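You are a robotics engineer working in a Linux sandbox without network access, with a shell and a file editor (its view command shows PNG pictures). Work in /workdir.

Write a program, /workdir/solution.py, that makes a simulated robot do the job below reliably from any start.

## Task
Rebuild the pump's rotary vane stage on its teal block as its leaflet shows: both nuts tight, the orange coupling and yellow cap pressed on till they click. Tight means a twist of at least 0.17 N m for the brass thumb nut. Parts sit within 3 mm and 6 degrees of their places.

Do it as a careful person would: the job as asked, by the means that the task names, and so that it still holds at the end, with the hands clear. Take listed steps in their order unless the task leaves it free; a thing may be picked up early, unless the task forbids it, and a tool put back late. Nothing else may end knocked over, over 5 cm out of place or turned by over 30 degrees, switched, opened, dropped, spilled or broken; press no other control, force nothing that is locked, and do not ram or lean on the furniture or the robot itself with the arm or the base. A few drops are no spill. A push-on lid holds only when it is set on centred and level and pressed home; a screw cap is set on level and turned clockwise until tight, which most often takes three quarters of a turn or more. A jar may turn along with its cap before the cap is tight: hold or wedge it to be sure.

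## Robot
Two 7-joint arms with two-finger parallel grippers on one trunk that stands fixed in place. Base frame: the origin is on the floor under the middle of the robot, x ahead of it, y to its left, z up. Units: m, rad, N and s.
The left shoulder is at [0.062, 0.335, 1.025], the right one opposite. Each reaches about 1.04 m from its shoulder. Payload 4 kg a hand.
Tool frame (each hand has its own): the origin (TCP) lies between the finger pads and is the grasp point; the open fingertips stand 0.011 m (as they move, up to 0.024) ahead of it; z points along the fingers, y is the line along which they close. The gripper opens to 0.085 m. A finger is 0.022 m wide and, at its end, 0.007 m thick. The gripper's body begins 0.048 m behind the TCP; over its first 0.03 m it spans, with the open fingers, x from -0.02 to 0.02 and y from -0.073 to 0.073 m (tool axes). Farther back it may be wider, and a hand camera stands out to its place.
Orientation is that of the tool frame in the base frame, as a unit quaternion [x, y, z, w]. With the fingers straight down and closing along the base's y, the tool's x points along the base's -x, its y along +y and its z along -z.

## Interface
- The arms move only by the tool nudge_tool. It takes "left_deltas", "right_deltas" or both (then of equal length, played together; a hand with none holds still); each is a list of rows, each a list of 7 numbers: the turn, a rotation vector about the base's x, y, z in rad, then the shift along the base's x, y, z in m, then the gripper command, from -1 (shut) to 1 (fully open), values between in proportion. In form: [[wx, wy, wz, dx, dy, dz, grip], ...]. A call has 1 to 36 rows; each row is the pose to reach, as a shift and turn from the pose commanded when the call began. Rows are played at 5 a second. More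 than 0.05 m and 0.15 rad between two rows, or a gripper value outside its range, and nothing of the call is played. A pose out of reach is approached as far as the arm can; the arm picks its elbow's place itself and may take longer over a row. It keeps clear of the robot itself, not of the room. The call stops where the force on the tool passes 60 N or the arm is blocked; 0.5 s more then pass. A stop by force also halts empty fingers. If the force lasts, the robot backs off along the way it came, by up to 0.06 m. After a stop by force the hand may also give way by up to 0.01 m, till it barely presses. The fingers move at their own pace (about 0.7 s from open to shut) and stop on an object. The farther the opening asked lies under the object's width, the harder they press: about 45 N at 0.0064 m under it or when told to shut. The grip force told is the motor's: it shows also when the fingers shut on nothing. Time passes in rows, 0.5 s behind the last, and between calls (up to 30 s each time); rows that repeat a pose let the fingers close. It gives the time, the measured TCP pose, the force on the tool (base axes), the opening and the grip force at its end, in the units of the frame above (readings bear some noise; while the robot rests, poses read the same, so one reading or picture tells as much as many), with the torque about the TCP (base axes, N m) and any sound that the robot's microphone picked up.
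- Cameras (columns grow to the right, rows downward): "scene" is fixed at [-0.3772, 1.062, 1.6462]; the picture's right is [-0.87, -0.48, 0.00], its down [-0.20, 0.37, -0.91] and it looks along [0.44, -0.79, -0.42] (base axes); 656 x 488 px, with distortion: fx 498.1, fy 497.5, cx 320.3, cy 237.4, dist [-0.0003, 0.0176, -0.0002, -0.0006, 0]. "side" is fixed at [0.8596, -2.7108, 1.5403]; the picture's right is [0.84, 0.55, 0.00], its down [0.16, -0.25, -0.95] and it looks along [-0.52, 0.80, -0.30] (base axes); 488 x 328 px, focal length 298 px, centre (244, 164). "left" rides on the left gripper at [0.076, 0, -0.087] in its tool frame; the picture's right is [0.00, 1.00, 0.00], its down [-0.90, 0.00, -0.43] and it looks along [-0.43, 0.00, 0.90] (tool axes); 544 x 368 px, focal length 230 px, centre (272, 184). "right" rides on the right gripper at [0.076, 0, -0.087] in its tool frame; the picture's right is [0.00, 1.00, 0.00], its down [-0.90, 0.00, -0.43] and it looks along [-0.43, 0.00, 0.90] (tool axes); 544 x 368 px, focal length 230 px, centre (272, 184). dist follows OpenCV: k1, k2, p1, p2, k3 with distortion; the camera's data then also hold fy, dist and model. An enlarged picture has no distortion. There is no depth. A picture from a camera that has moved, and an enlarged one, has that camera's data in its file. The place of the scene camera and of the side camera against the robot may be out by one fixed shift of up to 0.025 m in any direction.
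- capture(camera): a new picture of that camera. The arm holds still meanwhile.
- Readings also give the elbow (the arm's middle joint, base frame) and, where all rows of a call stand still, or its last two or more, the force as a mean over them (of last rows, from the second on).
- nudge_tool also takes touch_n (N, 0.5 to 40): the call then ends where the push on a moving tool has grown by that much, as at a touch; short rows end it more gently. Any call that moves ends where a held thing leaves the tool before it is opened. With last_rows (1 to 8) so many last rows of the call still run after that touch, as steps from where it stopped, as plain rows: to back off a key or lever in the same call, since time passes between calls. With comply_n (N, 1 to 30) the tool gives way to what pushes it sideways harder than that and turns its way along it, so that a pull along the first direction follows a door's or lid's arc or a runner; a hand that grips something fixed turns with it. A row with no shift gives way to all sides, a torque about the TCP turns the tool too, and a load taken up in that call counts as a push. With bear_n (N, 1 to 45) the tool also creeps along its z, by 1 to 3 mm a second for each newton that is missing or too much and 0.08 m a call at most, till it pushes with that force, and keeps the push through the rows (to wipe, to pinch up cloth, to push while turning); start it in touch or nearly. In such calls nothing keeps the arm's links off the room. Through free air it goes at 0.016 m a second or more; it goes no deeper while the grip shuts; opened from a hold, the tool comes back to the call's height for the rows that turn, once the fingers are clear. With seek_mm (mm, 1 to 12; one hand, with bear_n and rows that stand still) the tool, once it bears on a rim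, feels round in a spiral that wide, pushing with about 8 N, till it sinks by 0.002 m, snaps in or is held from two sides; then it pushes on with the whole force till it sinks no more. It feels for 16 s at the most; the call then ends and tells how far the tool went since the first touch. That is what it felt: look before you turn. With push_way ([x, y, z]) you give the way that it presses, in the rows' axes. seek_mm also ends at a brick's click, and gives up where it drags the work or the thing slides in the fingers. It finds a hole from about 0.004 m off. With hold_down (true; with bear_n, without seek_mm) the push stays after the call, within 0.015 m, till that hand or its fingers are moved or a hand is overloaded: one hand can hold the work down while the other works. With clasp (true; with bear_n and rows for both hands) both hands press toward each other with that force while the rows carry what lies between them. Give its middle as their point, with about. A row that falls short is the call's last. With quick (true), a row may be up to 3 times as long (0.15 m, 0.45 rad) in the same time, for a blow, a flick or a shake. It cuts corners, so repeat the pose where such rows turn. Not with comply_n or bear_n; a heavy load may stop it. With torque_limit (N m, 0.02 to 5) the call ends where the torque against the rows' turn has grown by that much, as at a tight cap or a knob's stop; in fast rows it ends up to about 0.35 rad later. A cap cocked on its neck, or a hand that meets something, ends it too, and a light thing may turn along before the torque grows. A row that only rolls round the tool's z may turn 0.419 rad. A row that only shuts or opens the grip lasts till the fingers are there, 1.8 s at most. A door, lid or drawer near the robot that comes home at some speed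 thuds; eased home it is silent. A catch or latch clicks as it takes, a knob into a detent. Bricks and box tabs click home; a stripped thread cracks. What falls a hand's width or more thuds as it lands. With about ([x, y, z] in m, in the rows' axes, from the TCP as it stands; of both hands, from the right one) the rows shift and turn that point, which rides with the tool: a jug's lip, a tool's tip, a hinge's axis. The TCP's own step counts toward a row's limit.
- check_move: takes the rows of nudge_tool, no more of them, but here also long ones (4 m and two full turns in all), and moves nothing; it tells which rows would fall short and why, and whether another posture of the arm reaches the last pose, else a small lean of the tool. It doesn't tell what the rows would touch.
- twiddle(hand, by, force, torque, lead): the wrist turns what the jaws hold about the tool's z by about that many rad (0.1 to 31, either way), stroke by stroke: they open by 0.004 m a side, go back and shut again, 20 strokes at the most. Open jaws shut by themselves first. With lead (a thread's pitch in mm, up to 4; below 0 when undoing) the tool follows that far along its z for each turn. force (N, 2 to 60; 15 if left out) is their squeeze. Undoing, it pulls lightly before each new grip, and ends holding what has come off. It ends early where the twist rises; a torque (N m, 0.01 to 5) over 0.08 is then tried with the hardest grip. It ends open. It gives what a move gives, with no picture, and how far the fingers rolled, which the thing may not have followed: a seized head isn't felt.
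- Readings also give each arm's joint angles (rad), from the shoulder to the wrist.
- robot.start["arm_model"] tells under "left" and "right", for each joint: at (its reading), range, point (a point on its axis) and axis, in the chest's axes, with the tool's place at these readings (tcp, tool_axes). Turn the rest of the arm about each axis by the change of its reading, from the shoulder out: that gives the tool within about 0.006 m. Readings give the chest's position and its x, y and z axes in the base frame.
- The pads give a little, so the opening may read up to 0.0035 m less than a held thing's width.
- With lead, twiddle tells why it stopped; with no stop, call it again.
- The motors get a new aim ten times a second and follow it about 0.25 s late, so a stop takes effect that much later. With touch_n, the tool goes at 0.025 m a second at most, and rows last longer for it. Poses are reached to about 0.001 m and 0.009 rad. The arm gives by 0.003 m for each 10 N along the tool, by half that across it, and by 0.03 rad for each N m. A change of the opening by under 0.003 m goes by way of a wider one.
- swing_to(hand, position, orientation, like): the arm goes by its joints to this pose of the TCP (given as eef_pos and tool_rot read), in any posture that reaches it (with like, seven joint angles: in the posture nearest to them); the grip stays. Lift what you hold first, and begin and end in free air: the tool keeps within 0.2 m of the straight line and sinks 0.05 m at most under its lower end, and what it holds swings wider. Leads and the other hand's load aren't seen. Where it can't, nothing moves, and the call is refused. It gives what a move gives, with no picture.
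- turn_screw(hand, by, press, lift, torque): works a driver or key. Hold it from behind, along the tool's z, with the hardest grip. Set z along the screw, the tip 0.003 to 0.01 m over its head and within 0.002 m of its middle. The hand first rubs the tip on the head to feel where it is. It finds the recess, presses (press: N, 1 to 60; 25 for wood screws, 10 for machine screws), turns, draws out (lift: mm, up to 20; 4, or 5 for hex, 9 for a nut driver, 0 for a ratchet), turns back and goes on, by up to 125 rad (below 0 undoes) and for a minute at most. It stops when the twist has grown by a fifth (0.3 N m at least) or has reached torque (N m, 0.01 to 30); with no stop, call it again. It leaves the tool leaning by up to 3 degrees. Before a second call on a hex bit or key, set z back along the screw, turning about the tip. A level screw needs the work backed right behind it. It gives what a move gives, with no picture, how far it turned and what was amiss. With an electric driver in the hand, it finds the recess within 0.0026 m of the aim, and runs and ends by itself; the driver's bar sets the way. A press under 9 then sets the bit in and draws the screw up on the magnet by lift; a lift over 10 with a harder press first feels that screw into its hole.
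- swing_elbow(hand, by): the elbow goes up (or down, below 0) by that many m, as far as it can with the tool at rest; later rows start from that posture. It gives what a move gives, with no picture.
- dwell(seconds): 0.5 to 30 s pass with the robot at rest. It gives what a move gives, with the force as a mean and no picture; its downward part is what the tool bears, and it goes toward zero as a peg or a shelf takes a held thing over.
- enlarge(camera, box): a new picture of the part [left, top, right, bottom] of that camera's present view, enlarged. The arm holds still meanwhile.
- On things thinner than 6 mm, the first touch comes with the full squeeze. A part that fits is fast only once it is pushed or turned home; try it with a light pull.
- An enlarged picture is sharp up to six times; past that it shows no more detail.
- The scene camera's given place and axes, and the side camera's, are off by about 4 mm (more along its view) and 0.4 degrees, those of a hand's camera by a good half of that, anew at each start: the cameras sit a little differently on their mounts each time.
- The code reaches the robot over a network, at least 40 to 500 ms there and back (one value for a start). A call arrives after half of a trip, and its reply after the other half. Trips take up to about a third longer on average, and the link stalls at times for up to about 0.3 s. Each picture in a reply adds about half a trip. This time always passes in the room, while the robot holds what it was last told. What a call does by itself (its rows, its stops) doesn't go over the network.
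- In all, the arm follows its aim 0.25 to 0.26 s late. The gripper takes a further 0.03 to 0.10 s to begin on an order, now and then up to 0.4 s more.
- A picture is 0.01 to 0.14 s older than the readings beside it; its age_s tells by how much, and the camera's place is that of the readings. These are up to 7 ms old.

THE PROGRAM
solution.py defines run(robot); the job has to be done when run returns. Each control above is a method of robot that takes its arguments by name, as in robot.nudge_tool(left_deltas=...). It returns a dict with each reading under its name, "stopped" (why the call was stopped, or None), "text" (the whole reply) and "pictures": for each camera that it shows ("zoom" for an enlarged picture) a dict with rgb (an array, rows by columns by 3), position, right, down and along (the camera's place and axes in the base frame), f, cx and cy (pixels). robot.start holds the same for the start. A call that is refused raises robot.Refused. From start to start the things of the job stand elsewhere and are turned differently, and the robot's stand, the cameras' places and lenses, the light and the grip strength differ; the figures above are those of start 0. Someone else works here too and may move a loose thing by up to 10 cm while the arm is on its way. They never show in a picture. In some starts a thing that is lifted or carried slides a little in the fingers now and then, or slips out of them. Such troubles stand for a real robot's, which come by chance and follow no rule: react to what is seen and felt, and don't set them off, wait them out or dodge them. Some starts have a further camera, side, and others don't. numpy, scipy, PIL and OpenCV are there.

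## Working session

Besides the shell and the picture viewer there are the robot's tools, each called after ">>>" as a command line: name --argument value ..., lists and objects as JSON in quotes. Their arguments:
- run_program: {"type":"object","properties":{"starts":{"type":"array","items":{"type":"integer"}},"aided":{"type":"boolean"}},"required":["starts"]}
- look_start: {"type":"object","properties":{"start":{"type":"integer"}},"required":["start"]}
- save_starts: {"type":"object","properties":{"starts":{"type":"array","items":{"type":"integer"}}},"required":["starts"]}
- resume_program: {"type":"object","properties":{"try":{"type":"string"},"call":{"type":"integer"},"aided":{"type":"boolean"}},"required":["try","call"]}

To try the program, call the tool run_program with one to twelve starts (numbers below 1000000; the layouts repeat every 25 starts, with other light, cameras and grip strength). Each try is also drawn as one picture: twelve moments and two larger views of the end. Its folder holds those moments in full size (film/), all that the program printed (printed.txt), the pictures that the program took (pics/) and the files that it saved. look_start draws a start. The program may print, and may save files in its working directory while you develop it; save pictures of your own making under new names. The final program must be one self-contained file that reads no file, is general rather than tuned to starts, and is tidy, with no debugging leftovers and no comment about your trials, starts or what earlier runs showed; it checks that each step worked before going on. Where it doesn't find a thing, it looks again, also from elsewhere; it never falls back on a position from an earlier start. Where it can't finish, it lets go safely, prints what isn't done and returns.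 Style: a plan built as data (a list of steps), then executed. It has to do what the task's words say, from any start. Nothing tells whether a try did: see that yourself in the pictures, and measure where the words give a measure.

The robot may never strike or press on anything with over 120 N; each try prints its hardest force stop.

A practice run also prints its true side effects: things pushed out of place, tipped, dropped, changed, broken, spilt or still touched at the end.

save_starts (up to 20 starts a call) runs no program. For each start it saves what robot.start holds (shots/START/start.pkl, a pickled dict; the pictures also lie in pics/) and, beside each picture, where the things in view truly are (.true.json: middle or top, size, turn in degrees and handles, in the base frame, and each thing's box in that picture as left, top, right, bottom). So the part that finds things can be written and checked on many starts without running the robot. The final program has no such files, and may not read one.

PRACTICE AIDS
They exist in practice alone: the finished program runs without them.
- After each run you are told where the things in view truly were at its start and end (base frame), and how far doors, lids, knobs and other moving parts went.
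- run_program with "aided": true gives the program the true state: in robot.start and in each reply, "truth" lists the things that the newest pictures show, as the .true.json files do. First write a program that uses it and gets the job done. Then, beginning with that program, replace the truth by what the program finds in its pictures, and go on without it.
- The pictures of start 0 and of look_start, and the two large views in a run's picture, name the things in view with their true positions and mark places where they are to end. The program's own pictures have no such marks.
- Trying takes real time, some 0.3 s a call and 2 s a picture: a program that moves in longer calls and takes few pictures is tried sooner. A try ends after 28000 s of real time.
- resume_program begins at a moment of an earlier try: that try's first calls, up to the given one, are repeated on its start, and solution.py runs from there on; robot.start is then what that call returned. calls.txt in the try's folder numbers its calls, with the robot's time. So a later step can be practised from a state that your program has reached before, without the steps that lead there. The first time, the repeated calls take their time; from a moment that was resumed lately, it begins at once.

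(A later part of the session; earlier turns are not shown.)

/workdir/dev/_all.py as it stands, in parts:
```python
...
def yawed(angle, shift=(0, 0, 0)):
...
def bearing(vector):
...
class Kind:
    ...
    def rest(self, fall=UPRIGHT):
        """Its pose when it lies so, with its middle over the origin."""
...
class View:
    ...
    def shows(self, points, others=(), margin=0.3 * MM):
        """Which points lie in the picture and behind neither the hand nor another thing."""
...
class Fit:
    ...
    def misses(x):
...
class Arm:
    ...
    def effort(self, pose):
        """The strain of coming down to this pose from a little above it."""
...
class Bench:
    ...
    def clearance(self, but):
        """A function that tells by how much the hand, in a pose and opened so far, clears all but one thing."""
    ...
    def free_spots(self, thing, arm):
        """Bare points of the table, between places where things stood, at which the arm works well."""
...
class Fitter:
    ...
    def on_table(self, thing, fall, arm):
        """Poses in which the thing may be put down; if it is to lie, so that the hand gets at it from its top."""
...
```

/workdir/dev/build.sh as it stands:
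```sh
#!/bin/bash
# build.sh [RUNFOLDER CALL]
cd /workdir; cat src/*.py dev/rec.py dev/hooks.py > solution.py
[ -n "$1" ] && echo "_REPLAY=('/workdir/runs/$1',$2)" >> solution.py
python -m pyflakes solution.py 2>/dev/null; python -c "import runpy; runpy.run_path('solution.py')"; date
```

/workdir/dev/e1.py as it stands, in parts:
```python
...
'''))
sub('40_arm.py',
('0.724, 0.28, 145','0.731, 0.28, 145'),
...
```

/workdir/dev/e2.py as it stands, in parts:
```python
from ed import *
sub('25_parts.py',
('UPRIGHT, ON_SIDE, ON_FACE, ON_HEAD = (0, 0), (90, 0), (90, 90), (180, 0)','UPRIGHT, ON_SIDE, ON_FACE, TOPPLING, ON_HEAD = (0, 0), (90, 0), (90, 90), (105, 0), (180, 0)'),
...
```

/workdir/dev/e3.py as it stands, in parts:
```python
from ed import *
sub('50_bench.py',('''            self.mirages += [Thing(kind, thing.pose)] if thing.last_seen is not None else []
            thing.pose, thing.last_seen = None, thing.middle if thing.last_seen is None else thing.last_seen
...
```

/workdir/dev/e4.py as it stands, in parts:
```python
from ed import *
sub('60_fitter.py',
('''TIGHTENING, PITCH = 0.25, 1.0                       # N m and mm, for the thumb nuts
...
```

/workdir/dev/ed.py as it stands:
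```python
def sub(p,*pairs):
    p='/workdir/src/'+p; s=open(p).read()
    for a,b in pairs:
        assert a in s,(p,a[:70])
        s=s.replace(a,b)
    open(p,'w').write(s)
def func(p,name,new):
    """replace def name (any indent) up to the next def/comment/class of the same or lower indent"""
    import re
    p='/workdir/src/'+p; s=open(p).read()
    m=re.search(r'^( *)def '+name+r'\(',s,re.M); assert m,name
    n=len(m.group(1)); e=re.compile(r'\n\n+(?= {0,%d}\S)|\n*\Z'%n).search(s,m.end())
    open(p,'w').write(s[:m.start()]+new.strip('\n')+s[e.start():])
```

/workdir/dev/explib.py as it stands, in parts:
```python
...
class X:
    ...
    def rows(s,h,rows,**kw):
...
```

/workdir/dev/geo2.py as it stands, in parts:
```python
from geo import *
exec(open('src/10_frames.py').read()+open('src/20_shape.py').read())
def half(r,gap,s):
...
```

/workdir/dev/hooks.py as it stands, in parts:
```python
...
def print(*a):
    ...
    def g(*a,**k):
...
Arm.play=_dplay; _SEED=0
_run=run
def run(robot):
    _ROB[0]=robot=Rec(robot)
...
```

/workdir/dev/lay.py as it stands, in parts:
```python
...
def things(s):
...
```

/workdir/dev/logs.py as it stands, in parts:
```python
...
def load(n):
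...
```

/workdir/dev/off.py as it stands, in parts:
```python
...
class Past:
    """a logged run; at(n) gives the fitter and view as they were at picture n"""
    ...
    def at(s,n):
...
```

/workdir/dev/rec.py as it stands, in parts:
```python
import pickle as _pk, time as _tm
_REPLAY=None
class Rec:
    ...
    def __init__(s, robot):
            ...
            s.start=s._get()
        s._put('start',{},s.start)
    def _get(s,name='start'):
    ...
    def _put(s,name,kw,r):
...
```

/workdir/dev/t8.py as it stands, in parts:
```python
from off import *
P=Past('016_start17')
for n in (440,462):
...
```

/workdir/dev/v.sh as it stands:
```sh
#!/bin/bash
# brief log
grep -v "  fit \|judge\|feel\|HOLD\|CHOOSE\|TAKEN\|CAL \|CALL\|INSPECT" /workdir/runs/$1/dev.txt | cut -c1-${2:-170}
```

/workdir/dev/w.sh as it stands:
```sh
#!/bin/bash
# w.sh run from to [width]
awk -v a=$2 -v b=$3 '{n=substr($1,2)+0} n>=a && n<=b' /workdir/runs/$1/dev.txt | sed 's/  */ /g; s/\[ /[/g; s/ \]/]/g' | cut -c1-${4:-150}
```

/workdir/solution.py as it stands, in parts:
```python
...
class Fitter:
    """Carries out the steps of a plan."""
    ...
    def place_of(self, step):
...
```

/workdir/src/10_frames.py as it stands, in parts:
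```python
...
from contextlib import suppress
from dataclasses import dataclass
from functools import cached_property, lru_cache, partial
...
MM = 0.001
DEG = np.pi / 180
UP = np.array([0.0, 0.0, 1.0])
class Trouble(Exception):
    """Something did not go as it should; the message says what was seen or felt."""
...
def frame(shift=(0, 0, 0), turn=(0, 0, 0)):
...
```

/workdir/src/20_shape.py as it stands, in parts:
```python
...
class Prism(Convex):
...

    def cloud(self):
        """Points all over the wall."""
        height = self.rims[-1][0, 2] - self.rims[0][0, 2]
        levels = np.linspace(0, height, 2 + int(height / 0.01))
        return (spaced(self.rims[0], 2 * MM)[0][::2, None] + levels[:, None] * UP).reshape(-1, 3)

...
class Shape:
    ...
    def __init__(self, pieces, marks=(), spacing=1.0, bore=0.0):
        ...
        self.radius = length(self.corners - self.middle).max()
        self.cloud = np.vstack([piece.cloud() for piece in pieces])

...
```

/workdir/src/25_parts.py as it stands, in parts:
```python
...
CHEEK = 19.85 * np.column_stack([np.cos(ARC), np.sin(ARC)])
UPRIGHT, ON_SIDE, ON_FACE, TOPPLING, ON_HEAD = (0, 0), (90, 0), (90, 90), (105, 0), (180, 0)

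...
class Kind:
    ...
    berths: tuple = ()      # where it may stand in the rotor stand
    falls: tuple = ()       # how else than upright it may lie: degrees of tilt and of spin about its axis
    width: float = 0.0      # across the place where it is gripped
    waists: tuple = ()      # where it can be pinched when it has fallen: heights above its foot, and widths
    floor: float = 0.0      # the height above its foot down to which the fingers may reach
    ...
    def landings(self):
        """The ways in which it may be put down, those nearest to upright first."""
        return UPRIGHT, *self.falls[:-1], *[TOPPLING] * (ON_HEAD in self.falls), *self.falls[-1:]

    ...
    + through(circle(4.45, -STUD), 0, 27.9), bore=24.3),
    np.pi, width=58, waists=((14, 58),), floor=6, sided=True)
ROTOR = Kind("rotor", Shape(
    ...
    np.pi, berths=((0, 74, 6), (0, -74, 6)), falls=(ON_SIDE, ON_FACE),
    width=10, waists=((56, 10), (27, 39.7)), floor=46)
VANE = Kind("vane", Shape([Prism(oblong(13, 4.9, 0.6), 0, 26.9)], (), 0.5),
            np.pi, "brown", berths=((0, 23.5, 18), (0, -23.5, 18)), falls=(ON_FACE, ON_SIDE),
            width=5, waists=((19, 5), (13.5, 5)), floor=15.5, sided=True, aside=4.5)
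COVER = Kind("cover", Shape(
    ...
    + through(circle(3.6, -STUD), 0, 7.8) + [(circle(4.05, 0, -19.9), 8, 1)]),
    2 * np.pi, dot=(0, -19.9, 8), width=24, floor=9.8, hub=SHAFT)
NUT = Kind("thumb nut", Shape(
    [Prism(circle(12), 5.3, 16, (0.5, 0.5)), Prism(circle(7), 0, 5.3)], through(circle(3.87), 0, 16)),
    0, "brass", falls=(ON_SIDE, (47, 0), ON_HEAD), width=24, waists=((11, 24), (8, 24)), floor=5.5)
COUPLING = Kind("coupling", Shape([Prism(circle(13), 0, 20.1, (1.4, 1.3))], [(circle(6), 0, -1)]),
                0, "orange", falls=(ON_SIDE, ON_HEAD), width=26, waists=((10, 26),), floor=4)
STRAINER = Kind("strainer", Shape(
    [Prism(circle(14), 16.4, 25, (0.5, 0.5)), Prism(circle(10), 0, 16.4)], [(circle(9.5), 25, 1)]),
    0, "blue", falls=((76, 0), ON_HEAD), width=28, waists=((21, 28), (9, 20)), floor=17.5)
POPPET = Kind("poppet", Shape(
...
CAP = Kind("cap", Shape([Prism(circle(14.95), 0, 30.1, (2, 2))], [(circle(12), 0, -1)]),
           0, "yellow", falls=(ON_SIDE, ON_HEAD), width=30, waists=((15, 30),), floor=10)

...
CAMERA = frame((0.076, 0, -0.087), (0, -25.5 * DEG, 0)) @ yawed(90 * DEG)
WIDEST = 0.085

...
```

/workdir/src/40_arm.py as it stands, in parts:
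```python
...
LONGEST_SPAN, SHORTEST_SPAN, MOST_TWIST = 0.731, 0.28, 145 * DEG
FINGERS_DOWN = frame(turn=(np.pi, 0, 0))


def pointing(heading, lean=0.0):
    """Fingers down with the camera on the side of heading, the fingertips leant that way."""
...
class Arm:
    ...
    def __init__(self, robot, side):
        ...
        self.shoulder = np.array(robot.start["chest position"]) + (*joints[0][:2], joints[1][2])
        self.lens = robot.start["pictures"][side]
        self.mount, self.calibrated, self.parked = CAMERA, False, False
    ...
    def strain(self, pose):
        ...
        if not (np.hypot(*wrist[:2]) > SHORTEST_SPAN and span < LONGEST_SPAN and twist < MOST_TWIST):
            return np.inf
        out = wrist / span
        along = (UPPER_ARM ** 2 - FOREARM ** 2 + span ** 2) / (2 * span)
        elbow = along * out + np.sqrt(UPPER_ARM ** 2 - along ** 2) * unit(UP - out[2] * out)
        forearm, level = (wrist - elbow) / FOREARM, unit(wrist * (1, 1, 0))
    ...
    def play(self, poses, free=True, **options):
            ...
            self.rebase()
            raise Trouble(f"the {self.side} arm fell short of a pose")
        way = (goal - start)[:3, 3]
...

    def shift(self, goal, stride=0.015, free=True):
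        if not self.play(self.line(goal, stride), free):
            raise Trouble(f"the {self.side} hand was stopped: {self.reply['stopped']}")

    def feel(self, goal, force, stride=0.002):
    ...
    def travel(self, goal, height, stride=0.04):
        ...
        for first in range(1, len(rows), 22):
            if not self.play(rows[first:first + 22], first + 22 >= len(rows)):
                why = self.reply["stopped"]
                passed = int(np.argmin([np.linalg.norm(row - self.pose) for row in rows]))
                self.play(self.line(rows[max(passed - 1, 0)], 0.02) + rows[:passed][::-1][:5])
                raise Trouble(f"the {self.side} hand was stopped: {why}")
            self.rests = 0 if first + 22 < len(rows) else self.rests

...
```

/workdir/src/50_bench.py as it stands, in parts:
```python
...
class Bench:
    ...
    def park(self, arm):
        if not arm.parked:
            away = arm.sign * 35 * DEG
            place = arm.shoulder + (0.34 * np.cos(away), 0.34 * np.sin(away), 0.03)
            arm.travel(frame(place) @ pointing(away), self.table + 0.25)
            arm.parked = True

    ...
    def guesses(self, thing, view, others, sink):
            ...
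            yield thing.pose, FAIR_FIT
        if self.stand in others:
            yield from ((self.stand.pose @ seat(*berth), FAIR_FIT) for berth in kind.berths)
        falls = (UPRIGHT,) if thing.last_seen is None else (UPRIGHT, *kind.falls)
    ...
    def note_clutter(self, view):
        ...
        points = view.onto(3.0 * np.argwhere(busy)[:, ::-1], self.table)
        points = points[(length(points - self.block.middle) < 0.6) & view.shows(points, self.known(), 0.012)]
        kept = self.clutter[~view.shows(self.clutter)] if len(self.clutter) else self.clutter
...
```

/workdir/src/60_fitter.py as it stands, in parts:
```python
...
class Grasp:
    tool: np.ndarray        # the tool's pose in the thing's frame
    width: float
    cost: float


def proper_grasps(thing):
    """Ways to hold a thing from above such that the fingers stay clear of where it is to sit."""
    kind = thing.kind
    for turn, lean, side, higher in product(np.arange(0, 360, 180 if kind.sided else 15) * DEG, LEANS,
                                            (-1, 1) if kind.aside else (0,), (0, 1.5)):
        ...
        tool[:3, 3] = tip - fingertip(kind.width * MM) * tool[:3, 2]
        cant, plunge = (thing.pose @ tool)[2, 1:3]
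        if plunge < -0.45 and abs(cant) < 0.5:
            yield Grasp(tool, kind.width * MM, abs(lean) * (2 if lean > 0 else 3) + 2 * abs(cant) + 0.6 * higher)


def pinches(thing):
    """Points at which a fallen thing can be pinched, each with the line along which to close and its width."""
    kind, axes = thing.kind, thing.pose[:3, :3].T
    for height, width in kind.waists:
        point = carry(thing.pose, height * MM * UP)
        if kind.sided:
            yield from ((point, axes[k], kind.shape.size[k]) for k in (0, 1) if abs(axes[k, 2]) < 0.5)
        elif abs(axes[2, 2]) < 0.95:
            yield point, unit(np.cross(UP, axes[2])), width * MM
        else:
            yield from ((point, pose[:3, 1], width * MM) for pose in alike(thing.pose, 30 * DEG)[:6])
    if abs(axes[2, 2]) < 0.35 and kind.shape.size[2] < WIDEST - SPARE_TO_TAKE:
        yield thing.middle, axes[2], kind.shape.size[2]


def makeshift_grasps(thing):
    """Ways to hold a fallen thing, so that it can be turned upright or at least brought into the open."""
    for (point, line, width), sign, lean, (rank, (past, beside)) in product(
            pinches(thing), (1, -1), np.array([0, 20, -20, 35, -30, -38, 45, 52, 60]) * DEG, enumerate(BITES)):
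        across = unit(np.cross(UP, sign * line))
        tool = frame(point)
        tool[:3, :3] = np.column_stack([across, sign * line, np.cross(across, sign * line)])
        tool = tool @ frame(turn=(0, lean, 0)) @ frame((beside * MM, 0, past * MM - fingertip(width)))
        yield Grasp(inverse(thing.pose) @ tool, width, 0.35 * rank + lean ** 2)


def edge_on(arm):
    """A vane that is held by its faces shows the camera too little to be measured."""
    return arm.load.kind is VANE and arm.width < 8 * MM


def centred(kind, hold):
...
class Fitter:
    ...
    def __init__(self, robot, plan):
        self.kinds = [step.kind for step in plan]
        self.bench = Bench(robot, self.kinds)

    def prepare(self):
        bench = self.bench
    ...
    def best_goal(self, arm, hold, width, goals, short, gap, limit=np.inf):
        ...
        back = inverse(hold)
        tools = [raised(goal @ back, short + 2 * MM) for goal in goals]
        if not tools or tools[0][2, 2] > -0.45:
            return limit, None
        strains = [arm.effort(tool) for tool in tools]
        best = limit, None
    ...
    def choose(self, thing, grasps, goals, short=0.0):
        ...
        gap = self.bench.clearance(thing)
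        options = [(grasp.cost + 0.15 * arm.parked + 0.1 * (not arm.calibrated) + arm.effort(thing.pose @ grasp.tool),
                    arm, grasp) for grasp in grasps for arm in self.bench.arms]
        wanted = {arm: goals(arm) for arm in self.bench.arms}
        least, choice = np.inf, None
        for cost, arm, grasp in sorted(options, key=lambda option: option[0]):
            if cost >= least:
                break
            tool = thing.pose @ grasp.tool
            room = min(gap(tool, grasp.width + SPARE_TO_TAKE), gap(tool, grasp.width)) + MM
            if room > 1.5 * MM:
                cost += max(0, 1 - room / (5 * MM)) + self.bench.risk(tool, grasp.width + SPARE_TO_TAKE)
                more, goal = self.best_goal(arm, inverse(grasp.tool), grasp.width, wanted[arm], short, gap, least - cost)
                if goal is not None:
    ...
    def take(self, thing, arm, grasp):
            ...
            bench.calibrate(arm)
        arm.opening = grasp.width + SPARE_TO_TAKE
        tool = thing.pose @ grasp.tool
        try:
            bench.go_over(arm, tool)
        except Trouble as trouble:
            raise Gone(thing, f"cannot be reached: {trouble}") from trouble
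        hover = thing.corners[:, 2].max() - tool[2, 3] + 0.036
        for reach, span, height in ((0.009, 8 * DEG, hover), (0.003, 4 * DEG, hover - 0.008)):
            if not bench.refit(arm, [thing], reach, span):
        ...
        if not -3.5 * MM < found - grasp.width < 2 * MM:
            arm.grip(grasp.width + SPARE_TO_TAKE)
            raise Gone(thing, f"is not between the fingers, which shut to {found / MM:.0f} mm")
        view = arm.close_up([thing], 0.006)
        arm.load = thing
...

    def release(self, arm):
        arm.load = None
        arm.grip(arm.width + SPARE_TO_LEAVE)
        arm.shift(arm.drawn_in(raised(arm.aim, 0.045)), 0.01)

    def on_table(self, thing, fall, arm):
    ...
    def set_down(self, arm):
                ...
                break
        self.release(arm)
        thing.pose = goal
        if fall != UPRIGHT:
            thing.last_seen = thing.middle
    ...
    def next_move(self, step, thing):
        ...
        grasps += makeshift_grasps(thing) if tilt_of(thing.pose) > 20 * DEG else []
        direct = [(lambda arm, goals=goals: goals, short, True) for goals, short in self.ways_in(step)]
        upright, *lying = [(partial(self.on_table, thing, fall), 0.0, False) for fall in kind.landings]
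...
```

View /workdir/dev/m.png

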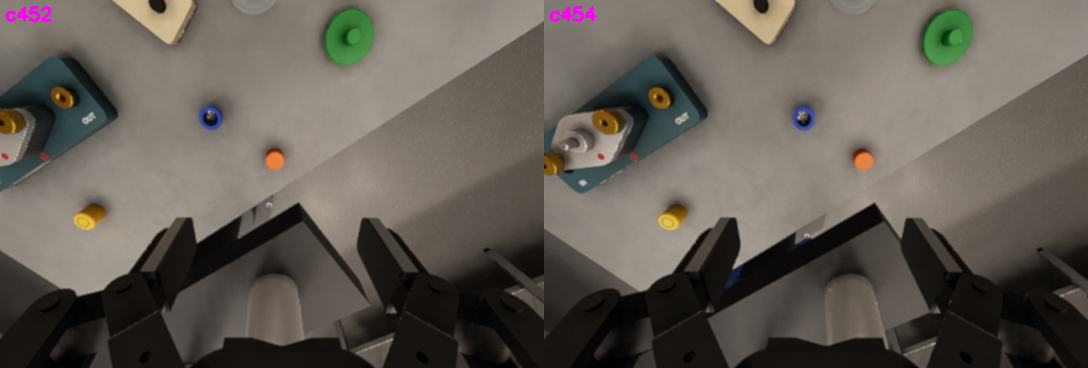

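```bash
cd /workdir && cp -r src old/src_v3 && cd dev && python - <<'E'
from ed import *
sub('10_frames.py',('from dataclasses import dataclass','from dataclasses import dataclass, replace'))
sub('25_parts.py',
('UPRIGHT, ON_SIDE, ON_FACE, TOPPLING, ON_HEAD = (0, 0), (90, 0), (90, 90), (105, 0), (180, 0)',
 '# Ways to lie: degrees of tilt, and of spin about the thing\'s own axis.\nUPRIGHT, ON_SIDE, ON_FACE, PAST_SIDE, ON_HEAD = (0, 0), (90, 0), (90, 90), (105, 0), (180, 0)'),
('''    falls: tuple = ()       # how else than upright it may lie: degrees of tilt and of spin about its axis
''','''    falls: tuple = ()       # how else than upright it may lie
    topples: tuple = ()     # how it may be let go, to tip over toward upright
'''),
('''    waists: tuple = ()      # where it can be pinched when it has fallen: heights above its foot, and widths''',
 '''    waists: tuple = ()      # the heights above its foot at which it can be pinched when it has fallen'''),
('''        return UPRIGHT, *self.falls[:-1], *[TOPPLING] * (ON_HEAD in self.falls), *self.falls[-1:]''',
 '''        return UPRIGHT, *self.falls[:-1], *self.topples, *self.falls[-1:]'''),
('np.pi, width=58, waists=((14, 58),), floor=6','np.pi, falls=((90, 68),), topples=((45, 68),), width=58, waists=(14, 21), floor=6'),
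('waists=((56, 10), (27, 39.7))','waists=(56, 27)'),
('waists=((19, 5), (13.5, 5))','waists=(19, 13.5)'),
('2 * np.pi, dot=(0, -19.9, 8), width=24, floor=9.8, hub=SHAFT)','2 * np.pi, dot=(0, -19.9, 8), falls=(ON_HEAD,), topples=((68, 0), (68, 180)),\n    width=24, waists=(4,), floor=9.8, hub=SHAFT)'),
('0, "brass", falls=(ON_SIDE, (47, 0), ON_HEAD), width=24, waists=((11, 24), (8, 24))','0, "brass", falls=(ON_SIDE, (47, 0), ON_HEAD), topples=(PAST_SIDE,), width=24, waists=(11, 8)'),
('falls=(ON_SIDE, ON_HEAD), width=26, waists=((10, 26),)','falls=(ON_SIDE, ON_HEAD), topples=(PAST_SIDE,), width=26, waists=(10,)'),
('falls=((76, 0), ON_HEAD), width=28, waists=((21, 28), (9, 20))','falls=((76, 0), ON_HEAD), topples=(PAST_SIDE,), width=28, waists=(21, 9)'),
('''falls=(ON_SIDE, ON_HEAD),
    width=15, waists=((15.5, 15), (13, 15), (5, 6))''','''falls=(ON_SIDE, ON_HEAD), topples=(PAST_SIDE,),
    width=15, waists=(15.5, 13, 5)'''),
('falls=(ON_SIDE, ON_HEAD), width=30, waists=((15, 30),)','falls=(ON_SIDE, ON_HEAD), topples=(PAST_SIDE,), width=30, waists=(15,)'),
('WIDEST = 0.085','WIDEST, PAD = 0.085, 0.022      # the widest opening, and the breadth of a finger'),
)
sub('40_arm.py',
('''        self.lens = robot''','''        away = self.sign * 35 * DEG
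        self.home = frame(self.shoulder + (0.34 * np.cos(away), 0.34 * np.sin(away), 0.03)) @ pointing(away)
        self.lens = robot'''),
('''            return np.inf
        out = wrist / span''','''            return np.inf
        if length(pose[:2, 3] - self.home[:2, 3] * (1, -1)) < HANDS_APART:
            return np.inf
        out = wrist / span'''),
('FINGERS_DOWN = frame','HANDS_APART = 0.27\nFINGERS_DOWN = frame'),
('''            if not self.play(rows[first:first + 22], first + 22 >= len(rows)):
                why = self.reply["stopped"]
                passed = int(np.argmin([np.linalg.norm(row - self.pose) for row in rows]))
                self.play(self.line(rows[max(passed - 1, 0)], 0.02) + rows[:passed][::-1][:5])
                raise Trouble(f"the {self.side} hand was stopped: {why}")
''','''            try:
                self.follow(rows[first:first + 22], first + 22 >= len(rows))
            except Blocked:
                passed = int(np.argmin([np.linalg.norm(row - self.pose) for row in rows]))
                self.play(self.line(rows[max(passed - 1, 0)], 0.02) + rows[:passed][::-1][:5])
                raise
'''),
('''    def shift(self, goal, stride=0.015, free=True):
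        if not self.play(self.line(goal, stride), free):
            raise Trouble(f"the {self.side} hand was stopped: {self.reply['stopped']}")
''','''    def follow(self, poses, free):
        if not self.play(poses, free):
            raise Blocked(f"the {self.side} hand was stopped: {self.reply['stopped']}")

    def shift(self, goal, stride=0.015, free=True):
        self.follow(self.line(goal, stride), free)
'''),
('raise Trouble(f"the {self.side} arm fell short of a pose")','raise Blocked(f"the {self.side} arm fell short of a pose")'),
('''def pointing(''','''class Blocked(Trouble):
    """An arm did not get to the end of a motion."""


def pointing('''),
)
sub('50_bench.py',
('''            away = arm.sign * 35 * DEG
            place = arm.shoulder + (0.34 * np.cos(away), 0.34 * np.sin(away), 0.03)
            arm.travel(frame(place) @ pointing(away), self.table + 0.25)
''','''            arm.travel(arm.home, self.table + 0.25)
'''),
('view.shows(points, self.known(), 0.012)]','view.shows(points, self.known(), 0.018)]'),
)
sub('60_fitter.py',
('''    width: float
    cost: float
''','''    width: float
    cost: float
    spare: float = SPARE_TO_TAKE

    @property
    def opening(self):
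        return self.width + self.spare
'''),
('if plunge < -0.45 and abs(cant) < 0.5:','if plunge < -0.45 and abs(cant) < 0.7:'),
('''        self.bench = Bench(robot, self.kinds)
''','''        self.bench = Bench(robot, self.kinds)
        self.misses = []        # the tool's poses in grasps that failed
'''),
('''            room = min(gap(tool, grasp.width + SPARE_TO_TAKE), gap(tool, grasp.width)) + MM
            if room > 1.5 * MM:
                cost += max(0, 1 - room / (5 * MM)) + self.bench.risk(tool, grasp.width + SPARE_TO_TAKE)
''','''            room = gap(tool, grasp.opening) + MM
            room = min(room, gap(tool, grasp.width) + MM) if room > 1.5 * MM else room
            if room > 1.5 * MM:
                cost += max(0, 1 - room / (5 * MM)) + self.bench.risk(tool, grasp.opening)
                cost += sum(length((tool - miss)[:3, 3]) < 0.015 and length(turn_between(tool, miss)) < 0.5
                            for miss in self.misses)
'''),
('''        arm.opening = grasp.width + SPARE_TO_TAKE
        tool = thing.pose @ grasp.tool
''','''        arm.opening, tool = grasp.opening, thing.pose @ grasp.tool
        self.misses.append(tool)
'''),
('''            arm.grip(grasp.width + SPARE_TO_TAKE)
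            raise Gone(thing, f"is not between the fingers, which shut to {found / MM:.0f} mm")
''','''            arm.grip(max(grasp.opening, found + SPARE_TO_LEAVE))
            raise Gone(thing, f"is not between the fingers, which shut to {found / MM:.0f} mm")
        self.misses.pop()
'''),
('''    def release(self, arm):
        arm.load = None
        arm.grip(arm.width + SPARE_TO_LEAVE)
        arm.shift(arm.drawn_in(raised(arm.aim, 0.045)), 0.01)
''','''    def release(self, arm, way=UP):
        arm.load = None
        arm.grip(arm.width + SPARE_TO_LEAVE)
        arm.shift(arm.drawn_in(frame(0.045 * way) @ arm.aim), 0.01)
'''),
('''        self.release(arm)
        thing.pose = goal
''','''        self.release(arm, UP if fall == UPRIGHT else -arm.aim[:3, 2])
        thing.pose = goal
'''),
('''        direct = [(lambda''','''        grasps += [replace(grasp, cost=grasp.cost + 0.9, spare=SPARE_TO_LEAVE) for grasp in grasps]
        direct = [(lambda'''),
)
func('60_fitter.py','pinches','''
def pinches(thing):
    """Points at which a fallen thing can be pinched, each with the line along which to close."""
    kind, axes = thing.kind, thing.pose[:3, :3].T
    for height in kind.waists:
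        point = carry(thing.pose, height * MM * UP)
        if kind.sided or kind is COVER:
            yield from ((point, axis) for axis in axes[:2] if abs(axis[2]) < 0.7)
        elif abs(axes[2, 2]) < 0.95:
            yield point, unit(np.cross(UP, axes[2]))
        else:
            yield from ((point, pose[:3, 1]) for pose in alike(thing.pose, 30 * DEG)[:6])
    if abs(axes[2, 2]) < 0.6:
        above = thing.corners[:, 2].max() - thing.middle[2]
        for rise in {max(0, above - depth) for depth in (0.013, 0.003)}:
            yield thing.middle + rise * unit(UP - axes[2, 2] * axes[2]), axes[2]


def flanks(points, margin):
    """The least and the most y of the points that the pads would meet; z is 0 at the fingertips."""
    between = points[(abs(points[:, 0]) < PAD / 2 + margin) & (points[:, 2] < margin), 1]
    return np.array([between.min(initial=1.0), between.max(initial=-1.0)])
''')
func('60_fitter.py','makeshift_grasps','''
def makeshift_grasps(thing):
    """Ways to hold a fallen thing, so that it can be turned upright or at least brought into the open."""
    cloud, leans = thing.cloud, np.array([0, 20, -20, 35, -30, -38, 45, 52, 60]) * DEG
    for (point, line), sign, lean, (rank, (past, beside)) in product(pinches(thing), (1, -1), leans, enumerate(BITES)):
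        across = unit(np.cross(UP, sign * line))
        tips = frame(point)
        tips[:3, :3] = np.column_stack([across, sign * line, np.cross(across, sign * line)])
        tips = tips @ frame(turn=(0, lean, 0)) @ frame((beside * MM, 0, past * MM))
        surely, perhaps = (flanks(carry(inverse(tips), cloud), margin) for margin in (-2 * MM, 1.5 * MM))
        width = surely[1] - surely[0]
        if 0 < width < WIDEST - SPARE_TO_TAKE and abs(perhaps - surely).max() < MM:
            tool = tips @ frame((0, surely.mean(), -fingertip(width)))
            shallow = max(0, 1 - (cloud[:, 2].max() - tips[2, 3]) / 0.012)
            yield Grasp(inverse(thing.pose) @ tool, width, 0.35 * rank + lean ** 2 + shallow)
''')
sub('70_plan.py',('''    except Trouble as trouble:
        print(f"Gave up: {trouble}")
        print("Not done: " + "; ".join(step.words for step in remaining))
''','''    except Exception as trouble:
        print(f"Gave up: {trouble!r}")
        print("Not done: " + "; ".join(step.words for step in remaining))
        fitter.let_go()
'''))
E
cat t6.py
cat > t9.py <<'E'
from off import *
import time
for run,n,kind in (('016_start14',236,NUT),('016_start18',80,STATOR),('016_start21',385,STRAINER),('016_start16',549,STRAINER),('016_start16',127,VANE),('016_start17',462,COUPLING),('016_start20',163,VANE),('016_start20',186,VANE),('016_start13',233,NUT),('016_start16',634,POPPET)):
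    P=Past(run); m=min(k for k in P.S if k>n)
    f,arm,view=P.at(n); b=f.bench
    step=next(s for s in PLAN[::-1] if s.kind is kind)
    t=[t for t in b.loose(kind) if t.last_seen is not None] or b.loose(kind); t=t[0]
    p=P.S[m]['things'][b.things.index(t)][1]
    if p is not None: t.pose=p
    t0=time.time()
    try:
        T=t.pose; a,g,ok=f.next_move(step,t); tool=T@g.tool
        print(run,kind.name,f'tilt {tilt_of(T)/DEG:.0f}',a.side,f'w {g.width:.4f} sp {g.spare} cost {g.cost:.2f} lean {180-tilt_of(tool)/DEG:.0f}',ok,f'{time.time()-t0:.1f}s')
    except Trouble as e: print(run,e,tilt_of(T)/DEG,f'{time.time()-t0:.1f}s')
E
sed -i 's/m=min(k for k in P.S if k>n)/m=min([k for k in P.S if k>n] or [n])/' t9.py; python t9.py
```

```text
# offline planning test: every step on every layout, and fallen parts
from off import *
import time
rng=np.random.default_rng(0)
for s in map(int,sys.argv[2:]):
    f=Fitter(Fake(start(s)),PLAN); b=f.bench; b.table=0.74; T=truths(s); out=[]; t0=time.time()
    for t in b.things:
        m=[u for u in T if u.kind is t.kind]
        if m: t.pose=m[0].pose; T.remove(m[0]); b.ground.append(t.middle[:2])
    for st in PLAN:
        t=b.loose(st.kind)[0]
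        if t.pose is not None:
          home=t.pose
          for fall in ([None] if sys.argv[1]=='n' else st.kind.falls):
            if fall:
                t.pose=home; p=b.free_spots(t,b.arms[rng.integers(2)])[0]; t.pose=yawed(rng.uniform(0,6.28),p)@t.kind.rest(fall)
            r=st.kind.name[-5:]+(str(fall[0]) if fall else '')+':'
            for k in range(4):
                try: arm,g,fl=f.next_move(st,t)
                except Trouble: r+='FAIL'; break
                r+=f"{arm.side[0]}{180-tilt_of(t.pose@g.tool)/DEG:.0f}"
                if fl: break
                fl,t.pose=next((fl,p) for fl in t.kind.landings if (p:=f.best_goal(arm,inverse(g.tool),g.width,f.on_table(t,fl,arm),0.002,b.clearance(t))[1]) is not None); r+=f'>{fl[0]}>'
            out.append(r)
        t.pose=f.place_of(st); t.fitted=True
    print(s,*out,f'{time.time()-t0:.0f}s',flush=True)
016_start14 thumb nut tilt 90 right w 0.0107 sp 0.014 cost 3.51 lean 0 False 2.0s
016_start18 stator tilt 35 left w 0.0579 sp 0.014 cost 0.00 lean 33 False 0.2s
016_start21 strainer tilt 180 left w 0.0277 sp 0.014 cost 0.12 lean 20 False 13.6s
016_start16 strainer tilt 75 left w 0.0279 sp 0.008 cost 1.02 lean 20 False 1.6s
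016_start16 the vane lies where no hand gets at it 34.39446849772769 3.8s
016_start17 coupling tilt 0 right w 0.0260 sp 0.014 cost 1.26 lean 24 True 0.9s
016_start20 vane tilt 90 left w 0.0126 sp 0.014 cost 2.75 lean 20 False 2.6s
016_start20 vane tilt 90 left w 0.0269 sp 0.014 cost 2.42 lean 0 False 1.7s
016_start13 thumb nut tilt 90 left w 0.0238 sp 0.014 cost 0.97 lean 30 False 2.9s
016_start16 the poppet lies where no hand gets at it 0.0 3.1s
```

```bash
cd /workdir/dev && python - <<'E'
from ed import *
sub('20_shape.py',('''    def cloud(self):
        """Points all over the wall."""''','''    def cloud(self, step):
        """Points all over the wall, on levels at most step apart."""'''),('int(height / 0.01))','int(height / step))'),
('piece.cloud() for','piece.cloud(0.01) for'))
sub('60_fitter.py',('''    cloud, leans = thing.cloud, np.array([0, 20, -20, 35, -30, -38, 45, 52, 60]) * DEG
''','''    cloud = carry(thing.pose, np.vstack([piece.cloud(1.5 * MM) for piece in thing.kind.shape.pieces]))
    leans = np.array([0, 20, -20, 35, -30, -38, 45, 52, 60]) * DEG
'''),
('''        surely, perhaps = (flanks(carry(inverse(tips), cloud), margin) for margin in (-2 * MM, 1.5 * MM))
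''','''        points = carry(inverse(tips), cloud)
        surely, perhaps = flanks(points, -1.5 * MM), flanks(points, 1.2 * MM)
'''),
('''            shallow = max(0, 1 - (cloud[:, 2].max() - tips[2, 3]) / 0.012)
''',''),(' + lean ** 2 + shallow',' + lean ** 2'))
E
python t9.py; timeout 500 python t6.py f 1 2
```

```text
016_start14 thumb nut tilt 90 right w 0.0107 sp 0.014 cost 2.80 lean 0 False 2.2s
016_start18 stator tilt 35 left w 0.0579 sp 0.014 cost 0.00 lean 33 False 0.2s
016_start21 strainer tilt 180 left w 0.0279 sp 0.014 cost 0.12 lean 20 False 16.1s
016_start16 strainer tilt 75 left w 0.0279 sp 0.008 cost 1.02 lean 20 False 1.9s
016_start16 the vane lies where no hand gets at it 34.39446849772769 4.0s
016_start17 coupling tilt 0 right w 0.0260 sp 0.014 cost 1.26 lean 24 True 0.9s
016_start20 vane tilt 90 left w 0.0126 sp 0.014 cost 1.75 lean 0 False 3.1s
016_start20 vane tilt 90 left w 0.0126 sp 0.014 cost 1.75 lean 0 False 2.1s
016_start13 thumb nut tilt 90 left w 0.0238 sp 0.014 cost 0.97 lean 30 False 3.2s
016_start16 the poppet lies where no hand gets at it 0.0 3.1s
1 tator90:l0>45>l41>0>l0 rotor90:l56 rotor90:l35 vane90:l0>90>l0>90>l0>90>l0>90> vane90:r50>0>l0 vane90:l0>90>l0>90>l0>90>l0>90> vane90:r50>0>l0 cover180:l0>180>r52>68>r60>0>r0 b nut90:l0>90>l30>0>r0 b nut47:l39>0>r0 b nut180:l30>90>l30>0>r0 b nut90:r38>0>r0 b nut47:l20>0>l0 b nut180:l30>90>r45>0>r0 pling90:l38>0>r0 pling180:l30>90>r30>0>r0 ainer76:l20>0>l0 ainer180:l20>105>l52>0>l0 oppet90:l30>0>r0 oppet180:l30>90>l45 cap90:r30>0>r0 cap180:l45>90>r30>0>r0 174s
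2 tator90:l0>45>l41>0>l0 rotor90:r38 rotor90:l30 vane90:r0>90>r0>90>r0>90>r0>90> vane90:l50>0>l0 vane90:l0>90>l0>90>l0>90>l0>90> vane90:r50>0>l0 cover180:r52>68>r60>0>l0 b nut90:r30>0>l0 b nut47:l47>0>l0 b nut180:l30>90>l45>0>l0 b nut90:r38>0>l0 b nut47:r47>0>l0 b nut180:l30>90>l35>0>l0 pling90:l35>0>l0 pling180:r38>90>r38>0>l0 ainer76:l20>0>l0 ainer180:l20>105>l52>0>l0 oppet90:l52 oppet180:l30>90>l0>90>l0>90>l0>90> cap90:r30>0>l0 cap180:l30>90>r30>0>l0 228s
```

```bash
cd /workdir/dev && python - <<'E'
from ed import *
sub('60_fitter.py',('flanks(points, -1.5 * MM), flanks(points, 1.2 * MM)','flanks(points, -0.4 * MM), flanks(points, 1.2 * MM)'),
('''        options = [(grasp.cost + 0.15 * arm.parked + 0.1 * (not arm.calibrated) + arm.effort(thing.pose @ grasp.tool),
                    arm, grasp) for grasp in grasps for arm in self.bench.arms]
        wanted = {arm: goals(arm) for arm in self.bench.arms}
''','''        wanted = {arm: goals(arm) for arm in self.bench.arms}
        options = [(grasp.cost + 0.15 * arm.parked + 0.1 * (not arm.calibrated) + arm.effort(thing.pose @ grasp.tool),
                    arm, grasp) for grasp in grasps for arm in wanted if from_above(wanted[arm], grasp.tool)]
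'''),
('''        tools = [raised(goal @ back, short + 2 * MM) for goal in goals]
        if not tools or tools[0][2, 2] > -0.45:
            return limit, None
''','''        if not from_above(goals, back):
            return limit, None
        tools = [raised(goal @ back, short + 2 * MM) for goal in goals]
'''),
('''def edge_on(arm):''','''def from_above(poses, tool):
    """Tells whether the fingers point downward when the thing that they hold so is in these poses."""
    return bool(poses) and (poses[0] @ tool)[2, 2] < -0.45


def edge_on(arm):'''),
('''        cant, plunge = (thing.pose @ tool)[2, 1:3]
        if plunge < -0.45 and abs(cant) < 0.7:
            yield Grasp(tool, kind.width * MM, abs(lean) * (2 if lean > 0 else 3) + 2 * abs(cant) + 0.6 * higher)''',
'''        cant = abs((thing.pose @ tool)[2, 1])
        if cant < 0.7 and from_above([thing.pose], tool):
            yield Grasp(tool, kind.width * MM, abs(lean) * (2 if lean > 0 else 3) + 2 * cant + 0.6 * higher)'''),
)
s=open('t6.py').read()
s=s.replace("r+=f'>{fl[0]}>'","r+=f'>{fl[0]}>'\n                if fl in t.kind.topples: t.pose=yawed(bearing(t.pose[:,2]),(*t.middle[:2],.74))@t.kind.rest(t.kind.falls[0] if fl[0]>90 else UPRIGHT)")
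open('t6.py','w').write(s)
E
(timeout 550 python t6.py f 1 3 5 > /tmp/a.txt &) ; timeout 550 python t6.py f 2 4 6; sleep 20; cat /tmp/a.txt; ./w.sh 016_start16 626 646 | grep -v "  fit"; grep -n "judge poppet" ../runs/016_start16/dev.txt | tail -8
```

```text
2 tator90:r0>45>l0 rotor90:l30 rotor90:l30 vane90:r30>0>l0 vane90:l50>0>l0 vane90:l30>0>l0 vane90:r50>0>l0 cover180:l0>180>r52>68>l0 b nut90:r30>0>l0 b nut47:l47>0>l0 b nut180:l30>90>l45>0>l0 b nut90:l30>0>l0 b nut47:l20>0>l0 b nut180:l30>90>l35>0>l0 pling90:r35>0>l0 pling180:r35>90>l30>0>l0 ainer76:l20>0>l0 ainer180:l20>105>l20>0>l0 oppet90:l45 oppet180:l52>90>l60 cap90:r30>0>l0 cap180:r30>90>r30>0>l0 16s
1 tator90:l0>45>l0 rotor90:l56 rotor90:l35 vane90:l30>0>l0 vane90:r50>0>l0 vane90:l45>0>l0 vane90:r50>0>l0 cover180:l0>180>r52>68>l0 b nut90:l0>90>l30>0>r0 b nut47:l39>0>r0 b nut180:l30>90>l30>0>r0 b nut90:r38>0>r0 b nut47:l20>0>l0 b nut180:l30>90>r45>0>r0 pling90:l38>0>r0 pling180:l30>90>r30>0>r0 ainer76:l20>0>l0 ainer180:l20>105>r20>0>l0 oppet90:l30>0>r0 oppet180:l30>90>l45 cap90:r30>0>r0 cap180:l45>90>r30>0>r0 16s
[628 t1264] HOLD True [-0.09 -0. 0.05] [-0.01 -0.09 -0.] q=0.86 0.0274
[630 t1268] feel 5 True [0.11 -0.12 0.31] [-0.2 -0.3 2.8]
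[633 t1270] fit block [-0.05 -0.18 0.] [0. 0. -0.01] q=0.84 z=739.9
[634 t1270] INSPECT strainer [0.09 0.07 -0.41] yaw 0.0 tilt 0.1 q=0.94
[634 t1270] Done: strainer into IN
[634 t1270] CHOOSE poppet None 0.4s
[634 t1270] CHOOSE poppet None 0.4s
[634 t1270] CHOOSE poppet None 0.4s
[634 t1270] CHOOSE poppet None 0.4s
[634 t1270] CHOOSE poppet None 0.4s
[634 t1270] CHOOSE poppet None 0.4s
[634 t1270] the poppet lies where no hand gets at it
[639 t1278] judge rotor stand 0.97 [707.59 16.75 739.31] yaw 127.4 tilt 0.0
[640 t1278] judge cap 0.94 [703.93 209.61 739.31] yaw 0.0 tilt 0.0
[641 t1278] judge poppet 0.98 [648.44 -28.33 745.74] yaw 127.4 tilt 0.0
[645 t1285] judge poppet 0.99 [648.05 -28.8 745.42] yaw 127.4 tilt 0.0
[645 t1285] judge poppet 0.99 [648.08 -28.79 745.47] yaw 0.0 tilt 0.0
[645 t1285] judge poppet 0.54 [654.05 -19.64 753.16] yaw -131.5 tilt 90.0
[645 t1285] judge poppet 0.34 [649.39 -32.99 766.55] yaw 180.0 tilt 180.0
[645 t1285] EXAMINE poppet [648.29 -28.7 745.94] yaw -0.2 tilt 0.0
[645 t1285] CHOOSE poppet ('left', 'twist 31 lean 0') 0.7s
404:[544 t1117]     judge poppet 1.00 [651.24 -28.53 739.31] yaw 0.0 tilt 0.0
420:[564 t1150]     judge poppet 0.96 [649.78 -27.75 739.31] yaw 0.0 tilt 0.0
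439:[586 t1182]     judge poppet 0.96 [650.04 -27.48 739.31] yaw 0.0 tilt 0.0
484:[641 t1278]     judge poppet 0.98 [648.44 -28.33 745.74] yaw 127.4 tilt 0.0
485:[645 t1285]     judge poppet 0.99 [648.05 -28.8  745.42] yaw 127.4 tilt 0.0
486:[645 t1285]     judge poppet 0.99 [648.08 -28.79 745.47] yaw 0.0 tilt 0.0
487:[645 t1285]     judge poppet 0.54 [654.05 -19.64 753.16] yaw -131.5 tilt 90.0
488:[645 t1285]     judge poppet 0.34 [649.39 -32.99 766.55] yaw 180.0 tilt 180.0Traceback (most recent call last):
  File "/workdir/dev/t6.py", line 16, in <module>
    t.pose=home; p=b.free_spots(t,b.arms[rng.integers(2)])[0]; t.pose=yawed(rng.uniform(0,6.28),p)@t.kind.rest(fall)
                   ~~~~~~~~~~~~~~~~~~~~~~~~~~~~~~~~~~~~~~~^^^
IndexError: list index out of range
Traceback (most recent call last):
  File "/workdir/dev/t6.py", line 16, in <module>
    t.pose=home; p=b.free_spots(t,b.arms[rng.integers(2)])[0]; t.pose=yawed(rng.uniform(0,6.28),p)@t.kind.rest(fall)
                   ~~~~~~~~~~~~~~~~~~~~~~~~~~~~~~~~~~~~~~~^^^
IndexError: list index out of range
```

```bash
cd /workdir/dev && python - <<'E'
from ed import *
sub('50_bench.py',('''        if self.stand in others:
            yield from''','''        if self.stand in self.known(thing):
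            others = list({self.stand, *others})
            yield from'''))
s=open('rec.py').read()
s=s.replace("_REPLAY=None","_REPLAY=None; _RESUME=None").replace("        s._put('start',{},s.start)","""        if _RESUME:
            s.old=[_pk.load(open('/workdir/runs/'+_RESUME[0]+'/log.pkl','rb'))]; s.start=s._get()|{k:v for k,v in robot.dwell(seconds=0.5).items() if k!='pictures'}
        s._put('start',{},s.start)""")
open('rec.py','w').write(s)
s=open('hooks.py').read()
s=s.replace("_run=run\n","""_prep,_perf=Fitter.prepare,Fitter.perform
def _prepare(s):
    if _RESUME and _RESUME[1]:
        b=s.bench; S=[]; f=open('/workdir/runs/'+_RESUME[0]+'/snaps.pkl','rb')
        with suppress(Exception):
            while True: S.append(_pk.load(f))
        b.block.pose=S[-1][1]['things'][0][1]; b.table=b.block.pose[2,3]; b.ground=S[-1][1]['ground']
        for st in PLAN[:_RESUME[1]]:
            t=b.loose(st.kind)[0]; t.pose=s.place_of(st); t.fitted=True
        s.kinds=s.kinds[_RESUME[1]:]
    _prep(s)
Fitter.prepare=_prepare
Fitter.perform=lambda s,st: _perf(s,st) if not _RESUME or any(st is x for x in PLAN[_RESUME[1]:_RESUME[2]]) else None
_run=run
_Fl=Fitter.let_go
def _lg(s):
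    if _sys.exc_info()[1] and not isinstance(_sys.exc_info()[1],Trouble): print(_tb.format_exc())
    _Fl(s)
Fitter.let_go=_lg
""")
open('hooks.py','w').write(s)
open('res.sh','w').write('''#!/bin/bash
# res.sh RUNFOLDER first_step end_step
cd /workdir; dev/build.sh; echo "_RESUME=('$1',$2,$3)" >> solution.py
''')
E
chmod +x res.sh; ./res.sh 016_start15 0 1; sed -n '100,104p' ../runs/016_start15/calls.txt | cut -c1-120
```

```text
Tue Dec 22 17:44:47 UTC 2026
100 136.5 s enlarge
101 138.3 s nudge_tool
102 141.9 s nudge_tool
103 143.2 s nudge_tool
104 143.4 s enlarge
```

>>> resume_program --try "016_start15" --call 103

```text
start 15: the program ran to its end; ended at 563 s after 255 calls; force stops 0; side effects: none; picture: runs/017_start15/film.png
truly, at the start (base frame, m): pump block middle [0.554, 0.109, 0.775], turned 20.0 degrees; pump stator middle [0.487, 0.262, 0.754], turned 64.0 degrees; slotted rotor middle [0.781, -0.04, 0.782], turned -42.0 degrees; pump vane middle [0.715, -0.114, 0.771], turned -42.0 degrees; pump vane middle [0.746, -0.079, 0.771], turned -42.0 degrees; stator cover middle [0.409, 0.011, 0.75], turned -42.0 degrees; inlet strainer middle [0.608, -0.252, 0.752], turned 24.0 degrees; exhaust poppet middle [0.683, -0.151, 0.757], turned -42.0 degrees; brass thumb nut middle [0.756, 0.02, 0.748], turned -61.0 degrees; brass thumb nut middle [0.408, 0.174, 0.748], turned 167.0 degrees; drive coupling middle [0.656, -0.065, 0.75], turned 13.0 degrees; exhaust cap middle [0.53, -0.102, 0.755], turned -26.0 degrees; funnel lid middle [0.732, -0.315, 0.753], turned -45.0 degrees; funnel cup middle [0.767, -0.202, 0.774], turned -45.0 degrees; rotor stand middle [0.732, -0.095, 0.753], turned -42.0 degrees; rubber bung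 middle [0.81, -0.286, 0.751], turned -45.0 degrees
truly, at the end (base frame, m): pump block middle [0.554, 0.109, 0.775], turned 20.0 degrees; pump stator middle [0.543, 0.183, 0.769], turned 11.0 degrees; stator cover middle [0.409, 0.011, 0.75], turned -42.0 degrees; inlet strainer middle [0.608, -0.252, 0.752], turned 24.0 degrees; exhaust poppet middle [0.683, -0.151, 0.757], turned -42.0 degrees; brass thumb nut middle [0.756, 0.02, 0.748], turned -61.0 degrees; brass thumb nut middle [0.408, 0.174, 0.748], turned 167.0 degrees; drive coupling middle [0.656, -0.065, 0.75], turned 13.0 degrees; exhaust cap middle [0.53, -0.102, 0.755], turned -26.0 degrees; door lever middle [0.538, 0.766, 1.021], turned to -0.0 degrees (shut 0.0, open 40.0); door middle [0.334, 0.97, 0.999], turned to 0.0 degrees (shut 0.0, open 100.0)
truly, parts that move: door lever turns from 0 (shut) to 40 (open) degrees: -0 at the start, -0 to -0 on the way, -0 at the end; door turns from 0 (shut) to 100 (open) degrees: 0 at the start, 0 to 0 on the way, 0 at the end
```

```bash
cd /workdir/dev && ./v.sh 017_start15 | head -30; grep "stator" ../runs/017_start15/dev.txt | sed 's/  */ /g' | head -24
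```

```text
[80 t244] Not seen so far: stator
[113 t292]   EXAMINE stator [540.99 196.67 769.6 ] yaw 11.0 tilt 90.1
[113 t292]   the stator lies where no hand gets at it
[134 t326]   EXAMINE stator [540.57 196.59 769.59] yaw 10.9 tilt 90.1
[134 t326]   the stator lies where no hand gets at it
[151 t362]   EXAMINE stator [540.77 196.66 769.58] yaw 10.9 tilt 90.0
[151 t362]   the stator lies where no hand gets at it
[169 t394]   EXAMINE stator [541.4  196.68 769.53] yaw 11.0 tilt 90.0
[169 t394]   the stator lies where no hand gets at it
[186 t427]   EXAMINE stator [540.82 196.59 769.57] yaw 10.9 tilt 90.0
[186 t427]   the stator lies where no hand gets at it
[205 t461]   EXAMINE stator [540.5  196.49 769.59] yaw 10.9 tilt 90.1
[205 t461]   the stator lies where no hand gets at it
[221 t492]   EXAMINE stator [541.32 196.71 769.53] yaw 11.0 tilt 90.0
[221 t492]   the stator lies where no hand gets at it
[238 t524]   EXAMINE stator [540.49 196.6  769.58] yaw 10.9 tilt 90.0
[238 t524]   the stator lies where no hand gets at it
[253 t556]   EXAMINE stator [540.66 196.62 769.58] yaw 10.9 tilt 90.0
[253 t556]   the stator lies where no hand gets at it
[253 t556] Gave up: Trouble('9 tries did not do it')
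[253 t556] Not done: stator over the studs; rotor into the stator; first vane into its slot; second vane into its slot; cover on, red dot to red dot; first nut on and tig
[254 t563] END cpu 207.246759453
[23 t176] judge stator 0.39 [416.61 17.76 740.11] yaw 140.2 tilt 0.0
[24 t176] judge stator 0.30 [872.92 36.82 740.11] yaw 152.6 tilt 0.0
[25 t176] judge stator 0.24 [573.2 188.93 740.11] yaw 178.3 tilt 0.0
[26 t176] judge stator 0.28 [ 748.37 -177.77 756.8 ] yaw 129.6 tilt 0.0
[44 t197] judge stator 0.37 [ 770.32 -230.91 740.11] yaw 92.4 tilt 0.0
[45 t197] judge stator 0.36 [749.64 -44.62 797.14] yaw 65.8 tilt 0.0
[46 t197] judge stator 0.47 [ 727.96 -298.2 740.11] yaw 79.8 tilt 0.0
[47 t197] judge stator 0.32 [ 709.41 -105.06 756.59] yaw 51.8 tilt 0.0
[53 t207] judge stator 0.30 [566.2 186.39 740.11] yaw 179.0 tilt 0.0
[59 t215] judge stator 0.25 [ 673.2 -100.98 756.31] yaw 61.2 tilt 0.0
[60 t215] judge stator 0.27 [714.25 228.24 740.11] yaw 150.7 tilt 0.0
[61 t215] judge stator 0.31 [894.02 56.78 740.11] yaw 151.1 tilt 0.0
[68 t231] judge stator 0.28 [567.61 186.31 740.11] yaw 176.7 tilt 0.0
[73 t237] judge stator 0.33 [891.16 62.2 740.11] yaw 155.6 tilt 0.0
[78 t244] judge stator 0.38 [714.61 -73.84 777.27] yaw 44.5 tilt 0.0
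[79 t244] judge stator 0.38 [ 693.92 -112.18 758.04] yaw 35.1 tilt 0.0
[80 t244] judge stator 0.34 [ 709.91 -312.26 740.11] yaw 176.9 tilt 0.0
[80 t244] Not seen so far: stator
[99 t253] judge stator 0.87 [539.24 194.01 769.68] yaw 11.9 tilt 90.0
[113 t292] judge stator 0.78 [540.09 196.12 769.55] yaw 11.7 tilt 90.0
[113 t292] judge stator 0.18 [575.64 189.16 741.04] yaw 177.2 tilt 0.0
[113 t292] judge stator 0.77 [540.09 196.2 769.27] yaw 11.7 tilt 90.0
[113 t292] EXAMINE stator [540.99 196.67 769.6 ] yaw 11.0 tilt 90.1
[113 t292] CHOOSE stator None 0.0s
```

```bash
cd /workdir/dev && python fm.py 2 017_start15:-110,-113; cat > t10.py <<'E'
from off import *
P=Past('017_start15'); f,arm,view=P.at(113); b=f.bench
t=b.loose(STATOR)[0]; gap=b.clearance(t)
G=list(makeshift_grasps(t))
print(len(G),sorted([(round(gap(t.pose@g.tool,g.opening),4),round(g.cost,2),round(g.width,3)) for g in G])[::-1][:5])
for a in b.arms: print(b.free_spots(t,a),len(f.on_table(t,(45,68),a)))
print(len(b.clutter))
import matplotlib
E
python t10.py
```

```text
324 [(np.float64(0.0195), np.float64(3.27), np.float64(0.028)), (np.float64(0.0193), np.float64(2.82), np.float64(0.028)), (np.float64(0.019), np.float64(3.55), np.float64(0.028)), (np.float64(0.019), np.float64(3.07), np.float64(0.028)), (np.float64(0.0189), np.float64(3.24), np.float64(0.028))]
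[] 0
[] 0
3887Traceback (most recent call last):
  File "/workdir/dev/t10.py", line 8, in <module>
    import matplotlib
ModuleNotFoundError: No module named 'matplotlib'
```

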